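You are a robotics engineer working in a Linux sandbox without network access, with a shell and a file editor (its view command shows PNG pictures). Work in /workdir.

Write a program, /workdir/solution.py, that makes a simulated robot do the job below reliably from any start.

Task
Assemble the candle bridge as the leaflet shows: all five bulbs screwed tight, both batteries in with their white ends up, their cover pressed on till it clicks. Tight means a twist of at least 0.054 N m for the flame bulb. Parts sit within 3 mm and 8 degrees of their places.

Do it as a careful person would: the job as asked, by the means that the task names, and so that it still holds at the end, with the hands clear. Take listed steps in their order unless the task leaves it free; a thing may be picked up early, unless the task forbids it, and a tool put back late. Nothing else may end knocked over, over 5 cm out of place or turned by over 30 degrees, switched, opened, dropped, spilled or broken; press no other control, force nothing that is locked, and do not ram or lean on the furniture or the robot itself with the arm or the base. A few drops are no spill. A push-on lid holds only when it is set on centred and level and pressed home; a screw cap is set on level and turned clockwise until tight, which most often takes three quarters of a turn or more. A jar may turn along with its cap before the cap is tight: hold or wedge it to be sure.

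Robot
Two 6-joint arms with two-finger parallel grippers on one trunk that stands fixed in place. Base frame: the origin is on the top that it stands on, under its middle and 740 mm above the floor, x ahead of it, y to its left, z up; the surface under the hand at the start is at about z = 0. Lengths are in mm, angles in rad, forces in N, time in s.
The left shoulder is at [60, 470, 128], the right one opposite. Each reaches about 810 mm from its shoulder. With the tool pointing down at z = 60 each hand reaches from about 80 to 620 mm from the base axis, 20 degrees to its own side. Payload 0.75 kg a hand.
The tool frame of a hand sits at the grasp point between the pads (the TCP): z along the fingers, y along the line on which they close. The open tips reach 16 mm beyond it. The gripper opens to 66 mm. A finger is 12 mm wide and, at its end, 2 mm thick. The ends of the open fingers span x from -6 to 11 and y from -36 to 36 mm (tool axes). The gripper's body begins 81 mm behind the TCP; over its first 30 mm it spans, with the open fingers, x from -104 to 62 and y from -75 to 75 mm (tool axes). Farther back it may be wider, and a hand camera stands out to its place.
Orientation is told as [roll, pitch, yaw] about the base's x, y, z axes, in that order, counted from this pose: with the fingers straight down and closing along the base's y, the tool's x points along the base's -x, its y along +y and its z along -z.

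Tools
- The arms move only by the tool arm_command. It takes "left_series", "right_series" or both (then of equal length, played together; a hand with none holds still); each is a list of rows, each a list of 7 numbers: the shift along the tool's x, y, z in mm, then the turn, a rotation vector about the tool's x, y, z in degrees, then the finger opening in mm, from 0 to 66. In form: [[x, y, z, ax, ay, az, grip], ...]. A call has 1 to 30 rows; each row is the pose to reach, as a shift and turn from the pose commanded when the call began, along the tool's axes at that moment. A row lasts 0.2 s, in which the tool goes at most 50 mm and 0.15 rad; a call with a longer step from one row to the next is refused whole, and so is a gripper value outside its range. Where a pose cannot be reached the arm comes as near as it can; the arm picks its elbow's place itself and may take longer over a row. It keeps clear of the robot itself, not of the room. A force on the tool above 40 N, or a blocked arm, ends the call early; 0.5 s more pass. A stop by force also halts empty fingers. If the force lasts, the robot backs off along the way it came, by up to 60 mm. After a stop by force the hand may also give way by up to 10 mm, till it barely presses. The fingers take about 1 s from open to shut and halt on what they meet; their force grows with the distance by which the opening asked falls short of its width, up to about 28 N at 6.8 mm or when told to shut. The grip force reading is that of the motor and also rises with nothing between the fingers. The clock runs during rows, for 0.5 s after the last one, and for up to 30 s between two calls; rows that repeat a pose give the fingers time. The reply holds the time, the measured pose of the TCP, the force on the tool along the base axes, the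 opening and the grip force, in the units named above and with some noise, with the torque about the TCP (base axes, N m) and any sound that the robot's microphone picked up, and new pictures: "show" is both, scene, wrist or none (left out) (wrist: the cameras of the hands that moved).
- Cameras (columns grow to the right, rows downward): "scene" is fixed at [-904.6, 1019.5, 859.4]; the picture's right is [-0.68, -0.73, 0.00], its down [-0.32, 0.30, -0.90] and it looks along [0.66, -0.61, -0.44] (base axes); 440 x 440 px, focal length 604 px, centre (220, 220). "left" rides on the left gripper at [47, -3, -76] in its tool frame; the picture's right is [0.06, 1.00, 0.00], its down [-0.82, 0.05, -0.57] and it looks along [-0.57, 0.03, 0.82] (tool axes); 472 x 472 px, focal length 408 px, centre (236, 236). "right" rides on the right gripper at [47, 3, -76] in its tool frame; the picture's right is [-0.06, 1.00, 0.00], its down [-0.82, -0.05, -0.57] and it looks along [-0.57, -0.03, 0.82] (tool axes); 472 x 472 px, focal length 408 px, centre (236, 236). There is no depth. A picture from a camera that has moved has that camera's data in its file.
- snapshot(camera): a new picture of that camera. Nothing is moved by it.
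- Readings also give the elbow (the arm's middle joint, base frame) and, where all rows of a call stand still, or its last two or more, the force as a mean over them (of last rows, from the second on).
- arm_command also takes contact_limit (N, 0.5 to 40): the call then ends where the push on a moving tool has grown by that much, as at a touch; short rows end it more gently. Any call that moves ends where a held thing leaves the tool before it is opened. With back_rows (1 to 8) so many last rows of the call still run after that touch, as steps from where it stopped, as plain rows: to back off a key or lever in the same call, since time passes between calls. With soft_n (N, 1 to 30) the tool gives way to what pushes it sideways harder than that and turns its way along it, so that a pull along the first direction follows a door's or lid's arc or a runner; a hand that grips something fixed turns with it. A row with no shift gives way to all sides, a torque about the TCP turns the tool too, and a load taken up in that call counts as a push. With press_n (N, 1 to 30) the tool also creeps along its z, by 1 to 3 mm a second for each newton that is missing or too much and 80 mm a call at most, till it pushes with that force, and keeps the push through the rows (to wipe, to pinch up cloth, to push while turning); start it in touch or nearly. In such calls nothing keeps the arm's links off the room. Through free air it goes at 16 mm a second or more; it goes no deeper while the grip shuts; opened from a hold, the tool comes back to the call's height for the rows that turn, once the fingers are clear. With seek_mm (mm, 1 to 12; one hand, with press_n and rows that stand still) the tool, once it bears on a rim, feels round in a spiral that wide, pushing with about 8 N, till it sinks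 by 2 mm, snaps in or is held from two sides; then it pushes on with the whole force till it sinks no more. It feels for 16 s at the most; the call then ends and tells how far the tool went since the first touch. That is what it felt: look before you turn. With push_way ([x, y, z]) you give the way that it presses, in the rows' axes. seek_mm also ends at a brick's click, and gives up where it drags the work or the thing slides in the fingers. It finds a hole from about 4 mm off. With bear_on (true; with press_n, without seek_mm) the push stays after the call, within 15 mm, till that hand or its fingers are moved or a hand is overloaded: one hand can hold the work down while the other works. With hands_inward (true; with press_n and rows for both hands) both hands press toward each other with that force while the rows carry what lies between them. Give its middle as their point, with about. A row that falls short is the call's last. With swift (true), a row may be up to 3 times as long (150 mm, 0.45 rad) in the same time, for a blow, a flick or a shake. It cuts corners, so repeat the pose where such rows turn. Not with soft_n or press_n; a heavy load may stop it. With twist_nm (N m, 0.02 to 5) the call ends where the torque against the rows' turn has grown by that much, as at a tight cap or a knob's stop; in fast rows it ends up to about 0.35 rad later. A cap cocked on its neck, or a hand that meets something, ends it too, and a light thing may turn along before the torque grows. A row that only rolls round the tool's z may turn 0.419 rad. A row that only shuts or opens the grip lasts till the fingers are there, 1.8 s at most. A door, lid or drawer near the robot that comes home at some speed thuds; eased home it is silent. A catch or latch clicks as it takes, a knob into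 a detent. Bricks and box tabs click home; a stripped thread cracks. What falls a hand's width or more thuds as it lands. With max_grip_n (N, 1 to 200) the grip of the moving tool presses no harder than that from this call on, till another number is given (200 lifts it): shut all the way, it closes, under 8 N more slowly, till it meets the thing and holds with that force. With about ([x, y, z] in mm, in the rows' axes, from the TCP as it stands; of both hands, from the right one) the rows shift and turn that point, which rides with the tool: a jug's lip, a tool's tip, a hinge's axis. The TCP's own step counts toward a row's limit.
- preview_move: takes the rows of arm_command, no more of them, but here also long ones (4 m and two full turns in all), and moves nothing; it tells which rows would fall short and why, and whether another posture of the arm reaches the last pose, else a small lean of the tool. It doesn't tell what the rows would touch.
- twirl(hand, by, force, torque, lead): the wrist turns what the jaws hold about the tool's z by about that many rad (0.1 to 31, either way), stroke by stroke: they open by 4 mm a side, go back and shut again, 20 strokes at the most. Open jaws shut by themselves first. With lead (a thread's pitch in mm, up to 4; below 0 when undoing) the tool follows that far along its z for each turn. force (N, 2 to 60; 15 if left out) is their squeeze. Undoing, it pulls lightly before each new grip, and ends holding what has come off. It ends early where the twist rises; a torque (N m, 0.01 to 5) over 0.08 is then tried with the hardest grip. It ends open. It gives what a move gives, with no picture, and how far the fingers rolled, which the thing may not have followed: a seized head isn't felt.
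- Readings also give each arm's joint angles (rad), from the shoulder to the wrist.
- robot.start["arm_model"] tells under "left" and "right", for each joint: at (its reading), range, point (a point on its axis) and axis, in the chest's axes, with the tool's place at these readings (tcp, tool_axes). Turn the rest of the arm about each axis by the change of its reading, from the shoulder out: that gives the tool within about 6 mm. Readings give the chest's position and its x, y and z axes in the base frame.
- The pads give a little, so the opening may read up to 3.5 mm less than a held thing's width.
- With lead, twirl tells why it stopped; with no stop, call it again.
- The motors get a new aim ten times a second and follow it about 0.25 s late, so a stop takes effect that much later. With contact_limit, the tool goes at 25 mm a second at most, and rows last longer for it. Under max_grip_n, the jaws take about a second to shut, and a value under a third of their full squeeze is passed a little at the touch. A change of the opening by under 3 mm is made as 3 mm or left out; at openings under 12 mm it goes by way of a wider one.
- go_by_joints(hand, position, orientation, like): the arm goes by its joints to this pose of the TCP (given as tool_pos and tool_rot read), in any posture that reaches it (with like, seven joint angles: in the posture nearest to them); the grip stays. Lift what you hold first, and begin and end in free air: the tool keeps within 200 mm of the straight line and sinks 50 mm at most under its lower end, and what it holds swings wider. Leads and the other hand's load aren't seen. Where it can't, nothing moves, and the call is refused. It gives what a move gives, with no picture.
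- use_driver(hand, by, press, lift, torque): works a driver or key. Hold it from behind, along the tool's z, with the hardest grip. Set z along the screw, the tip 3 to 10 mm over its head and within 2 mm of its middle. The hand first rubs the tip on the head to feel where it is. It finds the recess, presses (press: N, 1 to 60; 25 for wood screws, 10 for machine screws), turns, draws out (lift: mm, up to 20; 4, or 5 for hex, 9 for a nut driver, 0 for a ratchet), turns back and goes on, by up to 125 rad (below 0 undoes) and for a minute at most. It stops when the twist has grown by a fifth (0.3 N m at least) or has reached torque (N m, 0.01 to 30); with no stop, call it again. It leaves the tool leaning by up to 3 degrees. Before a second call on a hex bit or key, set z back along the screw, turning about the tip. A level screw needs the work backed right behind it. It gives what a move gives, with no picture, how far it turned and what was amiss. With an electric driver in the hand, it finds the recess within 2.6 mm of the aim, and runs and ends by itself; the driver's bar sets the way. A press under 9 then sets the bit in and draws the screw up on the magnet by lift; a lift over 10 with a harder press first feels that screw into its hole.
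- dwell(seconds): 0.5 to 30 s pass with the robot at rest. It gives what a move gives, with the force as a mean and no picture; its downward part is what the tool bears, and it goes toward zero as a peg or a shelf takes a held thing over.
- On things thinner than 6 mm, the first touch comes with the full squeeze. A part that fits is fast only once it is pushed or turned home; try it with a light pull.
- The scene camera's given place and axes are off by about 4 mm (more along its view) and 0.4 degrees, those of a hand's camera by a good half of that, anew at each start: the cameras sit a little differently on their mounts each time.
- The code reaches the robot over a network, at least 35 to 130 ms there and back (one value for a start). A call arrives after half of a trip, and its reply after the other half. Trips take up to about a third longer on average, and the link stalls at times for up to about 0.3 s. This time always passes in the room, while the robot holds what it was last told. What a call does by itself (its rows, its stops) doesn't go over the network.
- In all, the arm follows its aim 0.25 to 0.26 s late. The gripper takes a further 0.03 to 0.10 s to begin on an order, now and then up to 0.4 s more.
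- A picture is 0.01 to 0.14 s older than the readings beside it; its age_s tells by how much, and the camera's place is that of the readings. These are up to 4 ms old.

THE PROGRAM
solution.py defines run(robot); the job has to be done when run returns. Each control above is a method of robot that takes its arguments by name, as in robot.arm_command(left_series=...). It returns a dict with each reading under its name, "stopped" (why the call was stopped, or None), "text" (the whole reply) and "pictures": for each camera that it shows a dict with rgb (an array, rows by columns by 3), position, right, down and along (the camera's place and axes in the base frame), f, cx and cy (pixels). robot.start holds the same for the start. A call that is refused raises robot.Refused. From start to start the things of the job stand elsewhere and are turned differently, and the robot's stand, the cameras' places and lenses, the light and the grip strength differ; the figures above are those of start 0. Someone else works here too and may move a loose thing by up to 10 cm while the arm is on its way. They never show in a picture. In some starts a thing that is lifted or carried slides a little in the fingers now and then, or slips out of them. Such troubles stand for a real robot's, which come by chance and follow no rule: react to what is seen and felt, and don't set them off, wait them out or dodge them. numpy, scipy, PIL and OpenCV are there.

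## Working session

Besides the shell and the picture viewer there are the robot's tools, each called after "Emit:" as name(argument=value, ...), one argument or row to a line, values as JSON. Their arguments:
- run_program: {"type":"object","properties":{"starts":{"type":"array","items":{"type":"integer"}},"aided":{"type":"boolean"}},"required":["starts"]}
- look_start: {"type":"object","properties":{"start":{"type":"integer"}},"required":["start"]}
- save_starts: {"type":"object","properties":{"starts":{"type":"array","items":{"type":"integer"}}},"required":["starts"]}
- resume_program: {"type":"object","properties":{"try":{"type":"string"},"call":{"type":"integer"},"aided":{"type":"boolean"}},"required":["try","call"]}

Start 0 reads:
clock: 0.0
left_tool_pos: [348.8, 62.9, 228.7]
left_tool_rot: [0.012, 0.009, -0.002]
left_force: [1.7, -1.5, 1.3]
left_ft_torque: [0.05, 0.03, 0.0]
left_grip_width: 65.9
left_finger_force: 0.0
left_joint angles: [0.953, 0.578, 0.0, 0.717, 0.0, 1.862, 0.951]
left_elbow: [184.0, 295.9, 346.9]
right_tool_pos: [289.3, -205.1, 310.5]
right_tool_rot: [-0.009, 0.005, 0.002]
right_force: [-0.1, -0.9, -0.2]
right_ft_torque: [0.04, 0.02, 0.01]
right_grip_width: 65.9
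right_finger_force: 0.1
right_joint angles: [0.859, 0.016, 0.0, 1.274, -0.002, 1.864, 0.855]
right_elbow: [101.9, -421.1, 427.0]
chest position: [-0.1, -0.0, 127.9]
chest axes: [[1.0, 0.0004, 0.0], [-0.0004, 1.0, 0.0], [0.0, 0.0, 1.0]]
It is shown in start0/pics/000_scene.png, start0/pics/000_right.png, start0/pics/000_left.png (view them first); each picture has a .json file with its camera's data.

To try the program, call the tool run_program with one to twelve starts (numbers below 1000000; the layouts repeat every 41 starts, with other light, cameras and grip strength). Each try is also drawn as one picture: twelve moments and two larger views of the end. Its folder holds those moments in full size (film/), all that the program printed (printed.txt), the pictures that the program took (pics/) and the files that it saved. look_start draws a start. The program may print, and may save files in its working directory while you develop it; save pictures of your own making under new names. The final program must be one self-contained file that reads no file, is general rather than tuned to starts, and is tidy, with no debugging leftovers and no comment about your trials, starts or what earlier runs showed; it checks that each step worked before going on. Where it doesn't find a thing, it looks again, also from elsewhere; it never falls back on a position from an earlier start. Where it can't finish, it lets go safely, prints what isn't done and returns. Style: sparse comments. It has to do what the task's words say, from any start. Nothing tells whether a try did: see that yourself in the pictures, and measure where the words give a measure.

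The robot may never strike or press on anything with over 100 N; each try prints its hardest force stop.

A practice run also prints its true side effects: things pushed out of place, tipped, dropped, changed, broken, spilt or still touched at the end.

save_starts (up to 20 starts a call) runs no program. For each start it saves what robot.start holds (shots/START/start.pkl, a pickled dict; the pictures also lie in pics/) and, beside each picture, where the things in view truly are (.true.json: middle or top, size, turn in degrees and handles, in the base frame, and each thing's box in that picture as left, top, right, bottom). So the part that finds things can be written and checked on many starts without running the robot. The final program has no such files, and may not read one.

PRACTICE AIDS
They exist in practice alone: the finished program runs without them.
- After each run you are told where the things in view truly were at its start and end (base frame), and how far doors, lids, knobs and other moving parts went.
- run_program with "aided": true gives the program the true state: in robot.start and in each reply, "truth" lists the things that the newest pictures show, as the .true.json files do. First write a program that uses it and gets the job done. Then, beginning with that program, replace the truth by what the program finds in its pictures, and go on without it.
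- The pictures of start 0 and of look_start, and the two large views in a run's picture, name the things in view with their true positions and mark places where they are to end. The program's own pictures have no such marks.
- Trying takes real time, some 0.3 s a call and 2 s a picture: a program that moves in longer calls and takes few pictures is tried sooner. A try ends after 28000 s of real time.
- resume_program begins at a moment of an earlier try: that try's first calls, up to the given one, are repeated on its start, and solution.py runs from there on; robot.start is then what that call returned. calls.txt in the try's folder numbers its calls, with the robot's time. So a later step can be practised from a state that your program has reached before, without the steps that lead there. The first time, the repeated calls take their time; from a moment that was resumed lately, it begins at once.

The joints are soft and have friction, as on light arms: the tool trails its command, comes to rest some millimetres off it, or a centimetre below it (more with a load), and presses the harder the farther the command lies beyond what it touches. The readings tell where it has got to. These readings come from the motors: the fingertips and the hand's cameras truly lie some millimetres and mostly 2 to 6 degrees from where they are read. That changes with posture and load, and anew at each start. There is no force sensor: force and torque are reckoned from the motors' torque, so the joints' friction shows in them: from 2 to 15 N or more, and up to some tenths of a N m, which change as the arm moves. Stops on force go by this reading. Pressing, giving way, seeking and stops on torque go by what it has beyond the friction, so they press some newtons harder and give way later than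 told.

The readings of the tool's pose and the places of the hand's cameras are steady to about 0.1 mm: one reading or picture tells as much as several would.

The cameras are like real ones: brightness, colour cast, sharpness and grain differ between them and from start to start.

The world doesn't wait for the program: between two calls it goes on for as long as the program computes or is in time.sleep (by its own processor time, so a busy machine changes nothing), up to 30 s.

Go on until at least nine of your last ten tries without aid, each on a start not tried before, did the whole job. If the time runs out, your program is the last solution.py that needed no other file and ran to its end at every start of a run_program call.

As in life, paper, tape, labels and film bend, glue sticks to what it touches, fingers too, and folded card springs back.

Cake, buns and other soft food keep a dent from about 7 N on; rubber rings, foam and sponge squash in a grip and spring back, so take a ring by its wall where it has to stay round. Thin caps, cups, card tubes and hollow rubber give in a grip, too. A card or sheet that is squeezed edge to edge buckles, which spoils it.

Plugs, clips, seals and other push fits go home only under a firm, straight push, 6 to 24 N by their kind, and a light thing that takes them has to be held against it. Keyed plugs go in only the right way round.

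```bash
cd /workdir; ls -laR . | head -50; cat start0/pics/*.json; nproc; free -g; python3 -c "import sys, numpy, scipy, cv2, PIL; print(sys.version, numpy.__version__, scipy.__version__, cv2.__version__, PIL.__version__)"; pip list 2>/dev/null
```

```text
.:
total 16
drwxr-xr-x  4 agent agent 4096 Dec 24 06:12 .
drwxr-xr-x 22 root  root  4096 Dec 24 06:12 ..
drwxr-xr-x  2 agent agent 4096 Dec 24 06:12 pics
drwxr-xr-x  3 agent agent 4096 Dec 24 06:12 start0

./pics:
total 8
drwxr-xr-x 2 agent agent 4096 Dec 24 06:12 .
drwxr-xr-x 4 agent agent 4096 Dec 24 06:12 ..

./start0:
total 12
drwxr-xr-x 3 agent agent 4096 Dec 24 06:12 .
drwxr-xr-x 4 agent agent 4096 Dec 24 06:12 ..
drwxr-xr-x 2 agent agent 4096 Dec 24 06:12 pics

./start0/pics:
total 912
drwxr-xr-x 2 agent agent   4096 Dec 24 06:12 .
drwxr-xr-x 3 agent agent   4096 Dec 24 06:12 ..
-rw-r--r-- 1 agent agent    193 Jan  1  1970 000_left.json
-rw-r--r-- 1 agent agent 290626 Jan  1  1970 000_left.png
-rw-r--r-- 1 agent agent    196 Jan  1  1970 000_right.json
-rw-r--r-- 1 agent agent 307342 Jan  1  1970 000_right.png
-rw-r--r-- 1 agent agent    195 Jan  1  1970 000_scene.json
-rw-r--r-- 1 agent agent 309102 Jan  1  1970 000_scene.png
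{"position": [304.3, 58.5, 304.6], "right": [-0.0569, 0.9983, 0.0128], "down": [0.8213, 0.0396, 0.5691], "along": [0.5677, 0.043, -0.8222], "f": 408.3, "cx": 236.0, "cy": 236.0, "age_s": 0.025}{"position": [243.0, -201.8, 386.9], "right": [0.059, 0.9983, -0.0095], "down": [0.8192, -0.0429, 0.572], "along": [0.5706, -0.0415, -0.8202], "f": 408.3, "cx": 236.0, "cy": 236.0, "age_s": 0.031}{"position": [-904.6, 1019.5, 859.4], "right": [-0.6823, -0.7311, 0.0], "down": [-0.321, 0.2996, -0.8985], "along": [0.6568, -0.613, -0.439], "f": 604.4, "cx": 220.0, "cy": 220.0, "age_s": 0.107}2
               total        used        free      shared  buff/cache   available
Mem:               3           0           3           0           0           3
Swap:              0           0           0
3.13.15 (main, Aug  5 2026, 12:25:43) [GCC 15.3.0] 2.3.5 1.16.1 4.12.0 12.3.0
```

View /workdir/start0/pics/000_scene.png

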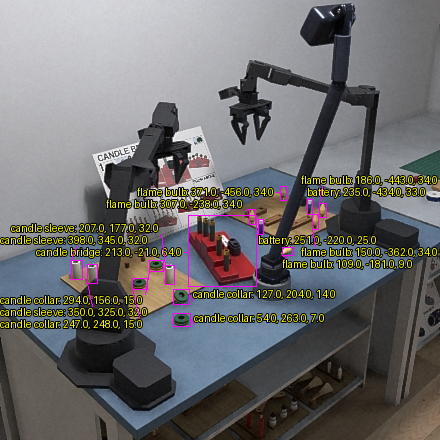

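View /workdir/start0/pics/000_right.png

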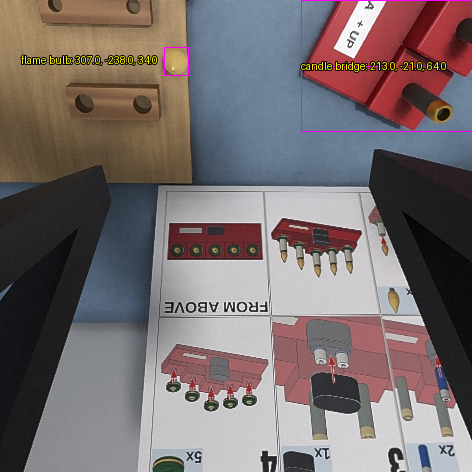

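View /workdir/start0/pics/000_left.png

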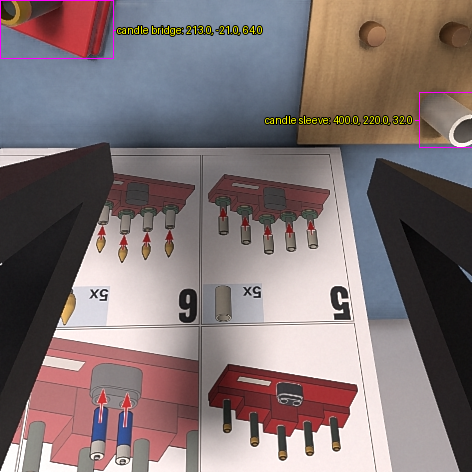

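Emit:
save_starts(
  starts=[0,1,2,3,4,5,6,7,8,9,10,11,12,13,14,15,16,17,18,19],
)

```text
shots/0: start.pkl, pics/000_scene.true.json, pics/000_right.true.json, pics/000_left.true.json
shots/1: start.pkl, pics/000_scene.true.json, pics/000_right.true.json, pics/000_left.true.json
shots/2: start.pkl, pics/000_scene.true.json, pics/000_right.true.json, pics/000_left.true.json
shots/3: start.pkl, pics/000_scene.true.json, pics/000_right.true.json, pics/000_left.true.json
shots/4: start.pkl, pics/000_scene.true.json, pics/000_right.true.json, pics/000_left.true.json
shots/5: start.pkl, pics/000_scene.true.json, pics/000_right.true.json, pics/000_left.true.json
shots/6: start.pkl, pics/000_scene.true.json, pics/000_right.true.json, pics/000_left.true.json
shots/7: start.pkl, pics/000_scene.true.json, pics/000_right.true.json, pics/000_left.true.json
shots/8: start.pkl, pics/000_scene.true.json, pics/000_right.true.json, pics/000_left.true.json
shots/9: start.pkl, pics/000_scene.true.json, pics/000_right.true.json, pics/000_left.true.json
shots/10: start.pkl, pics/000_scene.true.json, pics/000_right.true.json, pics/000_left.true.json
shots/11: start.pkl, pics/000_scene.true.json, pics/000_right.true.json, pics/000_left.true.json
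shots/12: start.pkl, pics/000_scene.true.json, pics/000_right.true.json, pics/000_left.true.json
shots/13: start.pkl, pics/000_scene.true.json, pics/000_right.true.json, pics/000_left.true.json
shots/14: start.pkl, pics/000_scene.true.json, pics/000_right.true.json, pics/000_left.true.json
shots/15: start.pkl, pics/000_scene.true.json, pics/000_right.true.json, pics/000_left.true.json
shots/16: start.pkl, pics/000_scene.true.json, pics/000_right.true.json, pics/000_left.true.json
shots/17: start.pkl, pics/000_scene.true.json, pics/000_right.true.json, pics/000_left.true.json
shots/18: start.pkl, pics/000_scene.true.json, pics/000_right.true.json, pics/000_left.true.json
shots/19: start.pkl, pics/000_scene.true.json, pics/000_right.true.json, pics/000_left.true.json
```

Emit:
look_start(
  start=1,
)

```text
clock: 0.0
left_tool_pos: [332.0, 124.7, 229.8]
left_tool_rot: [0.011, 0.007, 0.0]
left_force: [0.0, 0.1, 0.1]
left_ft_torque: [0.01, 0.05, -0.04]
left_grip_width: 66.0
left_finger_force: 0.0
left_joint angles: [0.904, 0.293, 0.0, 1.173, 0.0, 1.689, 0.902]
left_elbow: [149.0, 357.0, 397.7]
right_tool_pos: [318.9, -154.5, 230.4]
right_tool_rot: [-0.011, 0.007, 0.002]
right_force: [-0.3, -0.2, -0.8]
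right_ft_torque: [0.0, 0.0, 0.0]
right_grip_width: 66.0
right_finger_force: 0.0
right_joint angles: [0.885, 0.176, 0.0, 1.339, -0.002, 1.641, 0.881]
right_elbow: [130.2, -384.1, 413.0]
chest position: [-0.2, 0.1, 128.0]
chest axes: [[1.0, 0.0, 0.0], [0.0, 1.0, 0.0], [0.0, 0.0, 1.0]]
pictures: runs/002_start1/pics/000_scene.png, runs/002_start1/pics/000_right.png, runs/002_start1/pics/000_left.png
```

```bash
cd /workdir; ls -R shots/0; cat shots/0/pics/000_scene.true.json; echo; cat shots/0/pics/000_right.true.json; echo; python3 -c "
import pickle
d=pickle.load(open('shots/0/start.pkl','rb'))
for k,v in d.items():
    if k=='pictures':
        for c,p in v.items(): print(c,{kk:(vv if kk!='rgb' else vv.shape) for kk,vv in p.items()})
    else: print(k,':',v)
"
```

```text
shots/0:
pics
start.pkl

shots/0/pics:
000_left.json
000_left.png
000_left.true.json
000_right.json
000_right.png
000_right.true.json
000_scene.json
000_scene.png
000_scene.true.json
{"time_s": 0.0, "things": [{"name": "candle bridge", "centre": [213.0, -21.0, 64.0], "size": [280.0, 120.0, 128.0], "yaw": -23.0, "tilt": 0, "foot_top_z": [0.0, 128.0], "box": [188, 215, 256, 286]}, {"name": "candle collar", "centre": [127.0, 204.0, 14.0], "size": [39.0, 39.0, 13.0], "yaw": -168.0, "tilt": 29, "foot_top_z": [-3.0, 30.0], "box": [173, 289, 189, 304]}, {"name": "candle sleeve", "centre": [400.0, 220.0, 32.0], "size": [22.0, 22.0, 48.0], "yaw": -13.0, "tilt": 0, "foot_top_z": [8.0, 56.0]}, {"name": "candle collar", "centre": [54.0, 263.0, 7.0], "size": [39.0, 39.0, 13.0], "yaw": 93.0, "tilt": 0, "foot_top_z": [0.0, 13.0], "box": [173, 313, 190, 326]}, {"name": "candle sleeve", "centre": [398.0, 345.0, 32.0], "size": [22.0, 22.0, 48.0], "yaw": 56.0, "tilt": 0, "foot_top_z": [8.0, 56.0], "box": [71, 260, 82, 279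]}, {"name": "candle collar", "centre": [294.0, 156.0, 15.0], "size": [39.0, 39.0, 13.0], "yaw": -54.0, "tilt": 0, "foot_top_z": [8.0, 21.0], "box": [149, 260, 163, 271]}, {"name": "candle sleeve", "centre": [350.0, 325.0, 32.0], "size": [22.0, 22.0, 48.0], "yaw": -90.0, "tilt": 0, "foot_top_z": [8.0, 56.0], "box": [87, 264, 97, 283]}, {"name": "candle collar", "centre": [247.0, 248.0, 15.0], "size": [39.0, 39.0, 13.0], "yaw": 47.0, "tilt": 0, "foot_top_z": [8.0, 21.0], "box": [132, 278, 147, 289]}, {"name": "candle sleeve", "centre": [207.0, 177.0, 32.0], "size": [22.0, 22.0, 48.0], "yaw": -102.0, "tilt": 0, "foot_top_z": [8.0, 56.0], "box": [165, 265, 174, 284]}, {"name": "battery", "centre": [251.0, -220.0, 25.0], "size": [14.0, 14.0, 50.0], "yaw": -24.0, "tilt": 0, "foot_top_z": [0.0, 51.0], "box": [258, 219, 263, 234]}, {"name": "battery", "centre": [235.0, -434.0, 33.0], "size": [14.0, 14.0, 50.0], "yaw": -152.0, "tilt": 0, "foot_top_z": [8.0, 59.0], "box": [307, 199, 312, 214]}, {"name": "flame bulb", "centre": [150.0, -362.0, 34.0], "size": [19.0, 19.0, 51.0], "yaw": -96.0, "tilt": 0, "foot_top_z": [8.0, 59.0], "box": [312, 214, 318, 229]}, {"name": "flame bulb", "centre": [109.0, -181.0, 9.0], "size": [19.0, 19.0, 51.0], "yaw": -176.0, "tilt": 92, "foot_top_z": [-3.0, 22.0], "box": [282, 247, 293, 255]}, {"name": "flame bulb", "centre": [186.0, -443.0, 34.0], "size": [19.0, 19.0, 51.0], "yaw": 111.0, "tilt": 0, "foot_top_z": [8.0, 59.0], "box": [319, 203, 326, 217]}, {"name": "flame bulb", "centre": [371.0, -456.0, 34.0], "size": [19.0, 19.0, 51.0], "yaw": 33.0, "tilt": 0, "foot_top_z": [8.0, 59.0], "box": [280, 186, 286, 200]}, {"name": "flame bulb", "centre": [307.0, -238.0, 34.0], "size": [19.0, 19.0, 51.0], "yaw": 54.0, "tilt": 0, "foot_top_z": [8.0, 59.0],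 "box": [249, 209, 255, 224]}]}
{"time_s": 0.0, "things": [{"name": "candle bridge", "centre": [213.0, -21.0, 64.0], "size": [280.0, 120.0, 128.0], "yaw": -23.0, "tilt": 0, "foot_top_z": [0.0, 128.0], "box": [301, 0, 472, 131]}, {"name": "candle collar", "centre": [127.0, 204.0, 14.0], "size": [39.0, 39.0, 13.0], "yaw": -168.0, "tilt": 29, "foot_top_z": [-3.0, 30.0]}, {"name": "candle sleeve", "centre": [400.0, 220.0, 32.0], "size": [22.0, 22.0, 48.0], "yaw": -13.0, "tilt": 0, "foot_top_z": [8.0, 56.0]}, {"name": "candle collar", "centre": [54.0, 263.0, 7.0], "size": [39.0, 39.0, 13.0], "yaw": 93.0, "tilt": 0, "foot_top_z": [0.0, 13.0]}, {"name": "candle sleeve", "centre": [398.0, 345.0, 32.0], "size": [22.0, 22.0, 48.0], "yaw": 56.0, "tilt": 0, "foot_top_z": [8.0, 56.0]}, {"name": "candle collar", "centre": [294.0, 156.0, 15.0], "size": [39.0, 39.0, 13.0], "yaw": -54.0, "tilt": 0, "foot_top_z": [8.0, 21.0]}, {"name": "candle sleeve", "centre": [350.0, 325.0, 32.0], "size": [22.0, 22.0, 48.0], "yaw": -90.0, "tilt": 0, "foot_top_z": [8.0, 56.0]}, {"name": "candle collar", "centre": [247.0, 248.0, 15.0], "size": [39.0, 39.0, 13.0], "yaw": 47.0, "tilt": 0, "foot_top_z": [8.0, 21.0]}, {"name": "candle sleeve", "centre": [207.0, 177.0, 32.0], "size": [22.0, 22.0, 48.0], "yaw": -102.0, "tilt": 0, "foot_top_z": [8.0, 56.0]}, {"name": "battery", "centre": [251.0, -220.0, 25.0], "size": [14.0, 14.0, 50.0], "yaw": -24.0, "tilt": 0, "foot_top_z": [0.0, 51.0]}, {"name": "battery", "centre": [235.0, -434.0, 33.0], "size": [14.0, 14.0, 50.0], "yaw": -152.0, "tilt": 0, "foot_top_z": [8.0, 59.0]}, {"name": "flame bulb", "centre": [150.0, -362.0, 34.0], "size": [19.0, 19.0, 51.0], "yaw": -96.0, "tilt": 0, "foot_top_z": [8.0, 59.0]}, {"name": "flame bulb", "centre": [109.0, -181.0, 9.0],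 "size": [19.0, 19.0, 51.0], "yaw": -176.0, "tilt": 92, "foot_top_z": [-3.0, 22.0]}, {"name": "flame bulb", "centre": [186.0, -443.0, 34.0], "size": [19.0, 19.0, 51.0], "yaw": 111.0, "tilt": 0, "foot_top_z": [8.0, 59.0]}, {"name": "flame bulb", "centre": [371.0, -456.0, 34.0], "size": [19.0, 19.0, 51.0], "yaw": 33.0, "tilt": 0, "foot_top_z": [8.0, 59.0]}, {"name": "flame bulb", "centre": [307.0, -238.0, 34.0], "size": [19.0, 19.0, 51.0], "yaw": 54.0, "tilt": 0, "foot_top_z": [8.0, 59.0], "box": [164, 47, 188, 75]}]}
stopped : None
text : clock: 0.0
left_tool_pos: [348.8, 62.9, 228.7]
left_tool_rot: [0.012, 0.009, -0.002]
left_force: [1.7, -1.5, 1.3]
left_ft_torque: [0.05, 0.03, 0.0]
left_grip_width: 65.9
left_finger_force: 0.0
left_joint angles: [0.953, 0.578, 0.0, 0.717, 0.0, 1.862, 0.951]
left_elbow: [184.0, 295.9, 346.9]
right_tool_pos: [289.3, -205.1, 310.5]
right_tool_rot: [-0.009, 0.005, 0.002]
right_force: [-0.1, -0.9, -0.2]
right_ft_torque: [0.04, 0.02, 0.01]
right_grip_width: 65.9
right_finger_force: 0.1
right_joint angles: [0.859, 0.016, 0.0, 1.274, -0.002, 1.864, 0.855]
right_elbow: [101.9, -421.1, 427.0]
chest position: [-0.1, -0.0, 127.9]
chest axes: [[1.0, 0.0004, 0.0], [-0.0004, 1.0, 0.0], [0.0, 0.0, 1.0]]
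clock : 0.0
left_tool_pos : [348.8, 62.9, 228.7]
left_tool_rot : [0.012, 0.009, -0.002]
left_force : [1.7, -1.5, 1.3]
left_ft_torque : [0.05, 0.03, 0.0]
left_grip_width : 65.9
left_finger_force : 0.0
left_joint angles : [0.953, 0.578, 0.0, 0.717, 0.0, 1.862, 0.951]
left_elbow : [184.0, 295.9, 346.9]
right_tool_pos : [289.3, -205.1, 310.5]
right_tool_rot : [-0.009, 0.005, 0.002]
right_force : [-0.1, -0.9, -0.2]
right_ft_torque : [0.04, 0.02, 0.01]
right_grip_width : 65.9
right_finger_force : 0.1
right_joint angles : [0.859, 0.016, 0.0, 1.274, -0.002, 1.864, 0.855]
right_elbow : [101.9, -421.1, 427.0]
chest position : [-0.1, -0.0, 127.9]
chest axes : [[1.0, 0.0004, 0.0], [-0.0004, 1.0, 0.0], [0.0, 0.0, 1.0]]
scene {'position': array([-904.6, 1019.5,  859.4]), 'right': array([-0.6823, -0.7311,  0.    ]), 'down': array([-0.321 ,  0.2996, -0.8985]), 'along': array([ 0.6568, -0.613 , -0.439 ]), 'f': 604.4, 'cx': 220.0, 'cy': 220.0, 'age_s': 0.107, 'rgb': (440, 440, 3)}
right {'position': array([ 243. , -201.8,  386.9]), 'right': array([ 0.059 ,  0.9983, -0.0095]), 'down': array([ 0.8192, -0.0429,  0.572 ]), 'along': array([ 0.5706, -0.0415, -0.8202]), 'f': 408.3, 'cx': 236.0, 'cy': 236.0, 'age_s': 0.031, 'rgb': (472, 472, 3)}
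left {'position': array([304.3,  58.5, 304.6]), 'right': array([-0.0569,  0.9983,  0.0128]), 'down': array([0.8213, 0.0396, 0.5691]), 'along': array([ 0.5677,  0.043 , -0.8222]), 'f': 408.3, 'cx': 236.0, 'cy': 236.0, 'age_s': 0.025, 'rgb': (472, 472, 3)}
arm_model : {'left': {'at': [0.95382, 0.57823, 0.0, 0.71716, 0.0007, 1.86244, 0.95138], 'range': [[-3.05433, 3.05433], [-1.81514, 1.22173], [0.0, 0.0], [0.03491, 3.10669], [-3.05433, 3.05433], [-1.8326, 2.19911], [-3.05433, 3.05433]], 'point': [[60.0, 470.0, -48.0], [60.0, 470.0, 0.0], [60.0, 470.0, 0.0], [183.7, 295.6, 218.7], [295.1, 138.6, 273.2], [350.8, 60.2, 300.4], [349.7, 61.5, 195.6]], 'axis': [[0.0, 0.0, -1.0], [0.8156, 0.5786, 0.0], [0.0, 0.0, 0.0], [0.8156, 0.5786, 0.0], [-0.5568, 0.7848, -0.2721], [0.8157, 0.5784, -0.0008], [0.0099, -0.0126, 0.9999]], 'slides': [False, False, False, False, False, False, False], 'tcp': [348.9, 62.7, 100.7], 'tool_axes': [[-1.0, 0.0018, 0.0091], [0.0019, 0.9999, 0.0126], [-0.0091, 0.0126, -0.9999]]}, 'right': {'at': [0.858, 0.01553, 0.0, 1.27374, -0.00122, 1.86331, 0.85573], 'range': [[-3.05433, 3.05433], [-1.81514, 1.22173], [0.0, 0.0], [0.03491, 3.10669], [-3.05433, 3.05433], [-1.8326, 2.19911], [-3.05433, 3.05433]], 'point': [[60.0, -470.0, -48.0], [60.0, -470.0, 0.0], [60.0, -470.0, 0.0], [102.0, -421.4, 299.1], [227.6, -276.1, 354.6], [290.4, -203.4, 382.4], [289.8, -204.3, 277.7]], 'axis': [[0.0, 0.0, 1.0], [-0.7566, 0.6539, 0.0], [0.0, 0.0, 0.0], [-0.7566, 0.6539, 0.0], [0.6282, 0.7268, 0.2778], [-0.7563, 0.6542, -0.0011], [-0.0064, -0.0091, -0.9999]], 'slides': [False, False, False, False, False, False, False], 'tcp': [289.2, -205.2, 182.7], 'tool_axes': [[-1.0, -0.0012, 0.0056], [-0.0012, 1.0, -0.009], [-0.0056, -0.0091, -0.9999]]}}
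```

View /workdir/runs/002_start1/pics/000_scene.png

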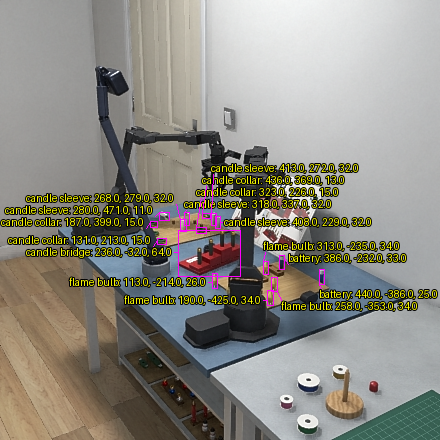

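```bash
cd /workdir; mkdir -p v; cat > montage.py <<'E'
import sys, cv2, numpy as np
def montage(paths,out,cols=4,scale=1.0,labels=None):
    ims=[]
    for i,p in enumerate(paths):
        im=cv2.imread(p) if isinstance(p,str) else p.copy()
        im=cv2.resize(im,None,fx=scale,fy=scale,interpolation=cv2.INTER_CUBIC if scale>1 else cv2.INTER_AREA)
        if labels: cv2.putText(im,str(labels[i]),(4,16),0,0.55,(0,255,255),2)
        ims.append(im)
    h=max(i.shape[0] for i in ims); w=max(i.shape[1] for i in ims)
    rows=(len(ims)+cols-1)//cols
    M=np.zeros((rows*h,cols*w,3),np.uint8)
    for k,im in enumerate(ims):
        M[k//cols*h:k//cols*h+im.shape[0],k%cols*w:k%cols*w+im.shape[1]]=im
    cv2.imwrite(out,M)
if __name__=='__main__':
    import os
    montage(sys.argv[4:],sys.argv[1],int(sys.argv[2]),float(sys.argv[3]),[os.path.basename(p)[:-4] for p in sys.argv[4:]])
E
python3 -c "
from montage import *
montage([f'shots/{i}/pics/000_scene.png' for i in range(12)],'v/a.png',4,1,list(range(12)))
"
python3 -c "
import json,pickle
for i in range(20):
    d=pickle.load(open(f'shots/{i}/start.pkl','rb'))
    t=json.load(open(f'shots/{i}/pics/000_scene.true.json'))['things']
    print(i,d['pictures']['scene']['position'],d['pictures']['scene']['f'],d['pictures']['left']['f'],d['left_tool_pos'],d['right_tool_pos'],d['arm_model']['left']['point'][0])
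    for x in t: print('    ',x['name'],x['centre'],x['yaw'],x['tilt'],x['size'] if i<2 else '')
" | head -150
```

```text
0 [-904.6 1019.5  859.4] 604.4 408.3 [348.8, 62.9, 228.7] [289.3, -205.1, 310.5] [60.0, 470.0, -48.0]
     candle bridge [213.0, -21.0, 64.0] -23.0 0 [280.0, 120.0, 128.0]
     candle collar [127.0, 204.0, 14.0] -168.0 29 [39.0, 39.0, 13.0]
     candle sleeve [400.0, 220.0, 32.0] -13.0 0 [22.0, 22.0, 48.0]
     candle collar [54.0, 263.0, 7.0] 93.0 0 [39.0, 39.0, 13.0]
     candle sleeve [398.0, 345.0, 32.0] 56.0 0 [22.0, 22.0, 48.0]
     candle collar [294.0, 156.0, 15.0] -54.0 0 [39.0, 39.0, 13.0]
     candle sleeve [350.0, 325.0, 32.0] -90.0 0 [22.0, 22.0, 48.0]
     candle collar [247.0, 248.0, 15.0] 47.0 0 [39.0, 39.0, 13.0]
     candle sleeve [207.0, 177.0, 32.0] -102.0 0 [22.0, 22.0, 48.0]
     battery [251.0, -220.0, 25.0] -24.0 0 [14.0, 14.0, 50.0]
     battery [235.0, -434.0, 33.0] -152.0 0 [14.0, 14.0, 50.0]
     flame bulb [150.0, -362.0, 34.0] -96.0 0 [19.0, 19.0, 51.0]
     flame bulb [109.0, -181.0, 9.0] -176.0 92 [19.0, 19.0, 51.0]
     flame bulb [186.0, -443.0, 34.0] 111.0 0 [19.0, 19.0, 51.0]
     flame bulb [371.0, -456.0, 34.0] 33.0 0 [19.0, 19.0, 51.0]
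     flame bulb [307.0, -238.0, 34.0] 54.0 0 [19.0, 19.0, 51.0]
1 [ -872.9 -1778.9   946.8] 604.4 408.3 [332.0, 124.7, 229.8] [318.9, -154.5, 230.4] [60.0, 470.0, -48.0]
     candle bridge [236.0, -32.0, 64.0] -169.0 0 [280.0, 120.0, 128.0]
     candle collar [131.0, 213.0, 15.0] -112.0 0 [39.0, 39.0, 13.0]
     candle sleeve [408.0, 229.0, 32.0] 107.0 0 [22.0, 22.0, 48.0]
     candle sleeve [280.0, 471.0, 11.0] 179.0 90 [22.0, 22.0, 48.0]
     candle collar [187.0, 399.0, 15.0] -54.0 0 [39.0, 39.0, 13.0]
     candle sleeve [318.0, 337.0, 32.0] 115.0 0 [22.0, 22.0, 48.0]
     candle collar [323.0, 226.0, 15.0] -153.0 0 [39.0, 39.0, 13.0]
     candle sleeve [268.0, 279.0, 32.0] -121.0 0 [22.0, 22.0, 48.0]
     candle collar [436.0, 369.0, 13.0] 153.0 23 [39.0, 39.0, 13.0]
     candle sleeve [413.0, 272.0, 32.0] -102.0 0 [22.0, 22.0, 48.0]
     battery [386.0, -232.0, 33.0] 59.0 0 [14.0, 14.0, 50.0]
     battery [440.0, -386.0, 25.0] -87.0 0 [14.0, 14.0, 50.0]
     flame bulb [190.0, -425.0, 34.0] -57.0 0 [19.0, 19.0, 51.0]
     flame bulb [113.0, -214.0, 26.0] -148.0 0 [19.0, 19.0, 51.0]
     flame bulb [313.0, -235.0, 34.0] -30.0 0 [19.0, 19.0, 51.0]
     flame bulb [258.0, -353.0, 34.0] -172.0 0 [19.0, 19.0, 51.0]
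2 [-256.7  786.7  456.9] 457.1 408.3 [340.9, 97.0, 229.2] [311.7, -168.2, 230.8] [60.0, 470.0, -48.0]
     candle bridge [220.0, -83.0, 64.0] -151.0 0 
     candle collar [172.0, 148.0, 12.0] -1.0 20 
     candle sleeve [258.0, 348.0, 32.0] -68.0 0 
     candle collar [243.0, 214.0, 15.0] -170.0 0 
     candle sleeve [286.0, 421.0, 11.0] 0.0 90 
     candle collar [250.0, 137.0, 15.0] -90.0 0 
     candle sleeve [381.0, 247.0, 32.0] -80.0 0 
     candle collar [331.0, 112.0, 12.0] 9.0 20 
     candle sleeve [457.0, 319.0, 32.0] -11.0 0 
     candle collar [396.0, 385.0, 13.0] 122.0 24 
     candle sleeve [462.0, 214.0, 32.0] 164.0 0 
     battery [437.0, -425.0, 33.0] -163.0 0 
     battery [352.0, -376.0, 33.0] 43.0 0 
     flame bulb [203.0, -332.0, 34.0] -78.0 0 
     flame bulb [218.0, -403.0, 34.0] 126.0 0 
     flame bulb [533.0, -385.0, 9.0] -94.0 92 
3 [107.7 900.7 459.4] 521.0 408.3 [340.8, 98.9, 229.4] [322.0, -146.9, 279.4] [60.0, 470.0, -48.0]
     candle bridge [314.0, -34.0, 64.0] -15.0 0 
     candle collar [179.0, 203.0, 7.0] -135.0 0 
     candle sleeve [490.0, 318.0, 32.0] -165.0 0 
     candle collar [129.0, 275.0, 7.0] -141.0 0 
     candle sleeve [352.0, 349.0, 32.0] 93.0 0 
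     candle collar [294.0, 264.0, 15.0] 59.0 0 
     candle sleeve [409.0, 342.0, 32.0] -59.0 0 
     candle collar [424.0, 261.0, 15.0] -14.0 0 
     candle sleeve [517.0, 247.0, 32.0] 179.0 0 
     candle collar [476.0, 425.0, 15.0] 173.0 0 
     candle sleeve [322.0, 189.0, 32.0] 166.0 0 
     battery [443.0, -442.0, 33.0] -55.0 0 
     battery [499.0, -290.0, 33.0] 24.0 0 
     flame bulb [197.0, -230.0, 9.0] -104.0 92 
     flame bulb [275.0, -403.0, 34.0] 10.0 0 
     flame bulb [512.0, -390.0, 34.0] 100.0 0 
4 [ 99.  932.3 359. ] 554.6 408.3 [359.3, 214.3, 231.2] [343.4, -86.8, 229.5] [60.0, 470.0, -48.0]
     candle bridge [334.0, 12.0, 64.0] 165.0 0 
     candle sleeve [469.0, 336.0, 32.0] 21.0 0 
     candle collar [268.0, 207.0, 15.0] -12.0 0 
     candle sleeve [349.0, 466.0, 11.0] -2.0 90 
     candle collar [217.0, 277.0, 11.0] -14.0 17 
     candle sleeve [415.0, 417.0, 32.0] 44.0 0 
     candle collar [527.0, 340.0, 15.0] 127.0 0 
     candle sleeve [402.0, 369.0, 32.0] -124.0 0 
     candle collar [354.0, 223.0, 15.0] -167.0 0 
     candle sleeve [499.0, 277.0, 32.0] -63.0 0 
     battery [500.0, -371.0, 33.0] 151.0 0 
     battery [403.0, -201.0, 33.0] -114.0 0 
     flame bulb [202.0, -253.0, 26.0] -26.0 0 
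     flame bulb [242.0, -221.0, 34.0] 58.0 0 
     flame bulb [222.0, -372.0, 26.0] -157.0 0 
     flame bulb [383.0, -376.0, 34.0] 77.0 0 
5 [ -78.6 1176.4  559.3] 604.4 408.3 [341.2, 95.9, 255.4] [298.4, -190.1, 257.8] [60.0, 470.0, -48.0]
     candle bridge [317.0, -45.0, 64.0] -88.0 0 
     candle collar [240.0, 196.0, 15.0] 84.0 0 
     candle sleeve [425.0, 412.0, 11.0] -179.0 90 
     candle sleeve [327.0, 143.0, 32.0] 73.0 0 
     candle collar [184.0, 279.0, 15.0] -121.0 0 
     candle sleeve [444.0, 198.0, 32.0] -160.0 0 
     candle collar [485.0, 279.0, 13.0] -41.0 24 
     candle sleeve [299.0, 375.0, 32.0] -19.0 0 
     candle collar [347.0, 206.0, 15.0] -26.0 0 
     candle sleeve [284.0, 264.0, 32.0] -25.0 0 
     battery [407.0, -272.0, 33.0] -95.0 0 
     battery [443.0, -307.0, 33.0] -36.0 0 
     flame bulb [181.0, -221.0, 26.0] -175.0 0 
     flame bulb [211.0, -449.0, 34.0] -43.0 0 
     flame bulb [170.0, -308.0, 17.0] -88.0 92 
     flame bulb [347.0, -277.0, 34.0] -61.0 0 
6 [ -102.9 -1194.8   610.6] 604.4 408.3 [278.9, 80.9, 284.4] [316.7, -158.6, 230.8] [60.0, 470.0, -48.0]
     candle bridge [272.0, -10.0, 64.0] -51.0 0 
     candle collar [198.0, 251.0, 7.0] 90.0 0 
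     candle sleeve [486.0, 262.0, 32.0] 108.0 0 
     candle collar [218.0, 427.0, 11.0] 2.0 17 
     candle sleeve [500.0, 191.0, 32.0] 34.0 0 
     candle sleeve [398.0, 333.0, 32.0] -90.0 0 
     candle sleeve [555.0, 267.0, 24.0] 2.0 0 
     candle collar [422.0, 257.0, 15.0] 148.0 0 
     candle sleeve [360.0, 380.0, 32.0] -170.0 0 
     battery [528.0, -367.0, 33.0] -73.0 0 
     battery [516.0, -450.0, 25.0] 161.0 0 
     flame bulb [215.0, -379.0, 26.0] -19.0 0 
     flame bulb [231.0, -279.0, 34.0] 57.0 0 
     flame bulb [289.0, -423.0, 34.0] 35.0 0 
     flame bulb [483.0, -276.0, 34.0] -160.0 0 
     flame bulb [336.0, -394.0, 34.0] 132.0 0 
7 [  -73.3 -1188.2   438. ] 604.4 408.3 [321.0, 150.6, 230.3] [328.5, -131.6, 230.1] [60.0, 470.0, -48.0]
     candle bridge [287.0, -5.0, 64.0] -36.0 0 
     candle sleeve [497.0, 415.0, 32.0] 91.0 0 
     candle collar [174.0, 373.0, 7.0] -156.0 0 
     candle sleeve [335.0, 468.0, 11.0] 180.0 90 
     candle sleeve [501.0, 319.0, 32.0] -126.0 0 
     candle collar [390.0, 434.0, 13.0] -108.0 25 
     candle sleeve [442.0, 415.0, 32.0] -113.0 0 
     candle collar [401.0, 183.0, 15.0] -168.0 0 
     candle sleeve [504.0, 210.0, 32.0] 137.0 0 
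     battery [341.0, -354.0, 33.0] 14.0 0 
     battery [476.0, -397.0, 33.0] 34.0 0 
     flame bulb [223.0, -376.0, 34.0] 37.0 0 
     flame bulb [173.0, -220.0, 9.0] 87.0 92 
     flame bulb [251.0, -330.0, 34.0] -79.0 0 
     flame bulb [337.0, -316.0, 34.0] -40.0 0 
     flame bulb [490.0, -289.0, 34.0] -16.0 0 
8 [  84.5 -901.1  470.7] 604.4 408.3 [322.1, 147.2, 230.3] [335.8, -111.6, 229.9] [60.0, 470.0, -48.0]
     candle bridge [343.0, -16.0, 64.0] 10.0 0 
     candle collar [262.0, 197.0, 15.0] 111.0 0 
     candle sleeve [317.0, 176.0, 32.0] 161.0 0 
     candle collar [233.0, 353.0, 15.0] -54.0 0 
     candle sleeve [485.0, 340.0, 32.0] 92.0 0 
     candle collar [218.0, 282.0, 11.0] 73.0 17 
     candle sleeve [346.0, 412.0, 32.0] -94.0 0 
     candle collar [510.0, 245.0, 15.0] -91.0 0 
     candle sleeve [495.0, 463.0, 11.0] -176.0 90 
     candle collar [403.0, 310.0, 15.0] 115.0 0 
     candle sleeve [427.0, 396.0, 32.0] 28.0 0 
     battery [340.0, -354.0, 33.0] -32.0 0 
     battery [422.0, -390.0, 33.0] 70.0 0 Exception ignored on flushing sys.stdout:
BrokenPipeError: [Errno 32] Broken pipe
```

View /workdir/v/a.png

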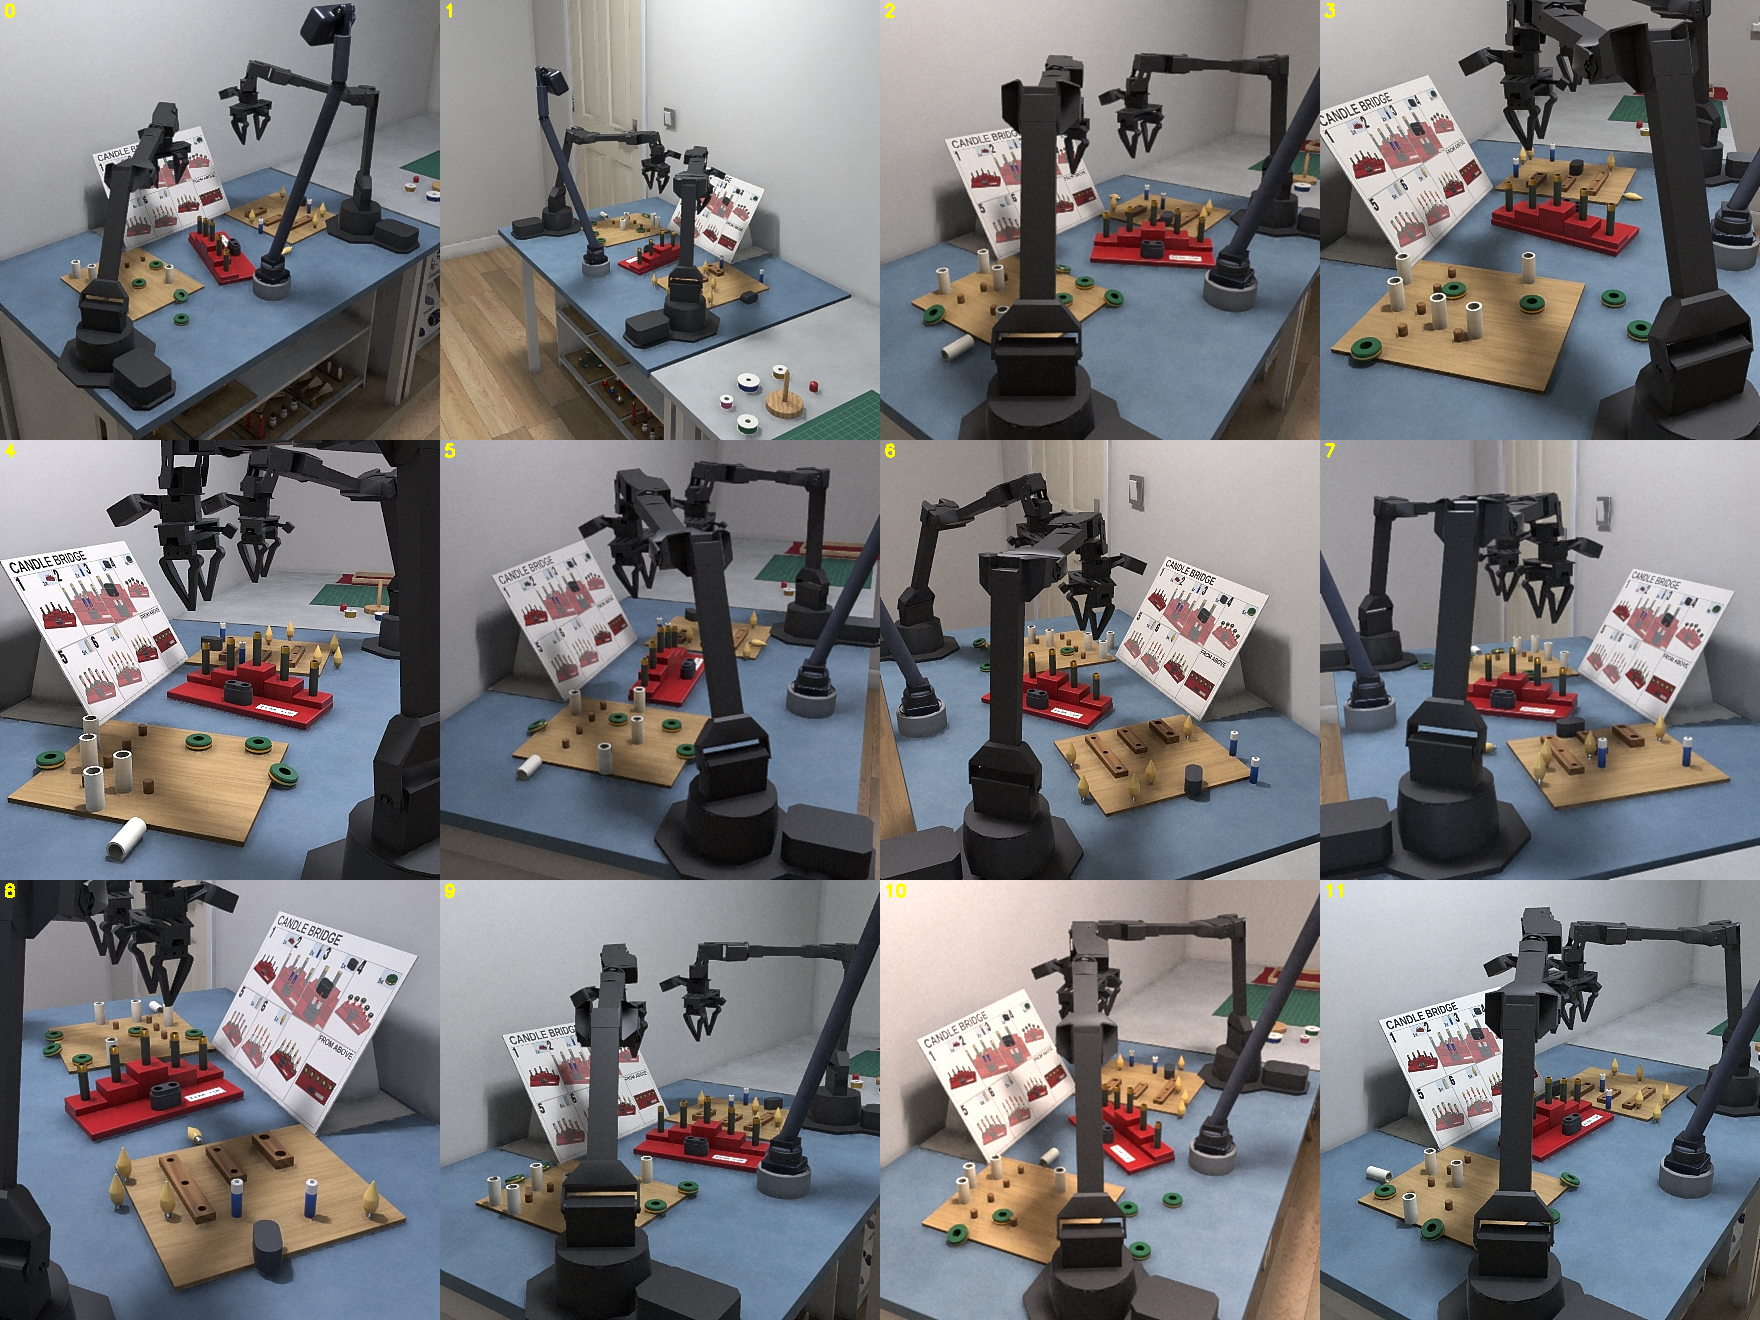

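Emit:
save_starts(
  starts=[20,21,22,23,24,25,26,27,28,29,30,31,32,33,34,35,36,37,38,39],
)

```text
shots/20: start.pkl, pics/000_scene.true.json, pics/000_right.true.json, pics/000_left.true.json
shots/21: start.pkl, pics/000_scene.true.json, pics/000_right.true.json, pics/000_left.true.json
shots/22: start.pkl, pics/000_scene.true.json, pics/000_right.true.json, pics/000_left.true.json
shots/23: start.pkl, pics/000_scene.true.json, pics/000_right.true.json, pics/000_left.true.json
shots/24: start.pkl, pics/000_scene.true.json, pics/000_right.true.json, pics/000_left.true.json
shots/25: start.pkl, pics/000_scene.true.json, pics/000_right.true.json, pics/000_left.true.json
shots/26: start.pkl, pics/000_scene.true.json, pics/000_right.true.json, pics/000_left.true.json
shots/27: start.pkl, pics/000_scene.true.json, pics/000_right.true.json, pics/000_left.true.json
shots/28: start.pkl, pics/000_scene.true.json, pics/000_right.true.json, pics/000_left.true.json
shots/29: start.pkl, pics/000_scene.true.json, pics/000_right.true.json, pics/000_left.true.json
shots/30: start.pkl, pics/000_scene.true.json, pics/000_right.true.json, pics/000_left.true.json
shots/31: start.pkl, pics/000_scene.true.json, pics/000_right.true.json, pics/000_left.true.json
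shots/32: start.pkl, pics/000_scene.true.json, pics/000_right.true.json, pics/000_left.true.json
shots/33: start.pkl, pics/000_scene.true.json, pics/000_right.true.json, pics/000_left.true.json
shots/34: start.pkl, pics/000_scene.true.json, pics/000_right.true.json, pics/000_left.true.json
shots/35: start.pkl, pics/000_scene.true.json, pics/000_right.true.json, pics/000_left.true.json
shots/36: start.pkl, pics/000_scene.true.json, pics/000_right.true.json, pics/000_left.true.json
shots/37: start.pkl, pics/000_scene.true.json, pics/000_right.true.json, pics/000_left.true.json
shots/38: start.pkl, pics/000_scene.true.json, pics/000_right.true.json, pics/000_left.true.json
shots/39: start.pkl, pics/000_scene.true.json, pics/000_right.true.json, pics/000_left.true.json
```

Emit:
save_starts(
  starts=[40,41,42,82,83],
)

```text
shots/40: start.pkl, pics/000_scene.true.json, pics/000_right.true.json, pics/000_left.true.json
shots/41: start.pkl, pics/000_scene.true.json, pics/000_right.true.json, pics/000_left.true.json
shots/42: start.pkl, pics/000_scene.true.json, pics/000_right.true.json, pics/000_left.true.json
shots/82: start.pkl, pics/000_scene.true.json, pics/000_right.true.json, pics/000_left.true.json
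shots/83: start.pkl, pics/000_scene.true.json, pics/000_right.true.json, pics/000_left.true.json
```

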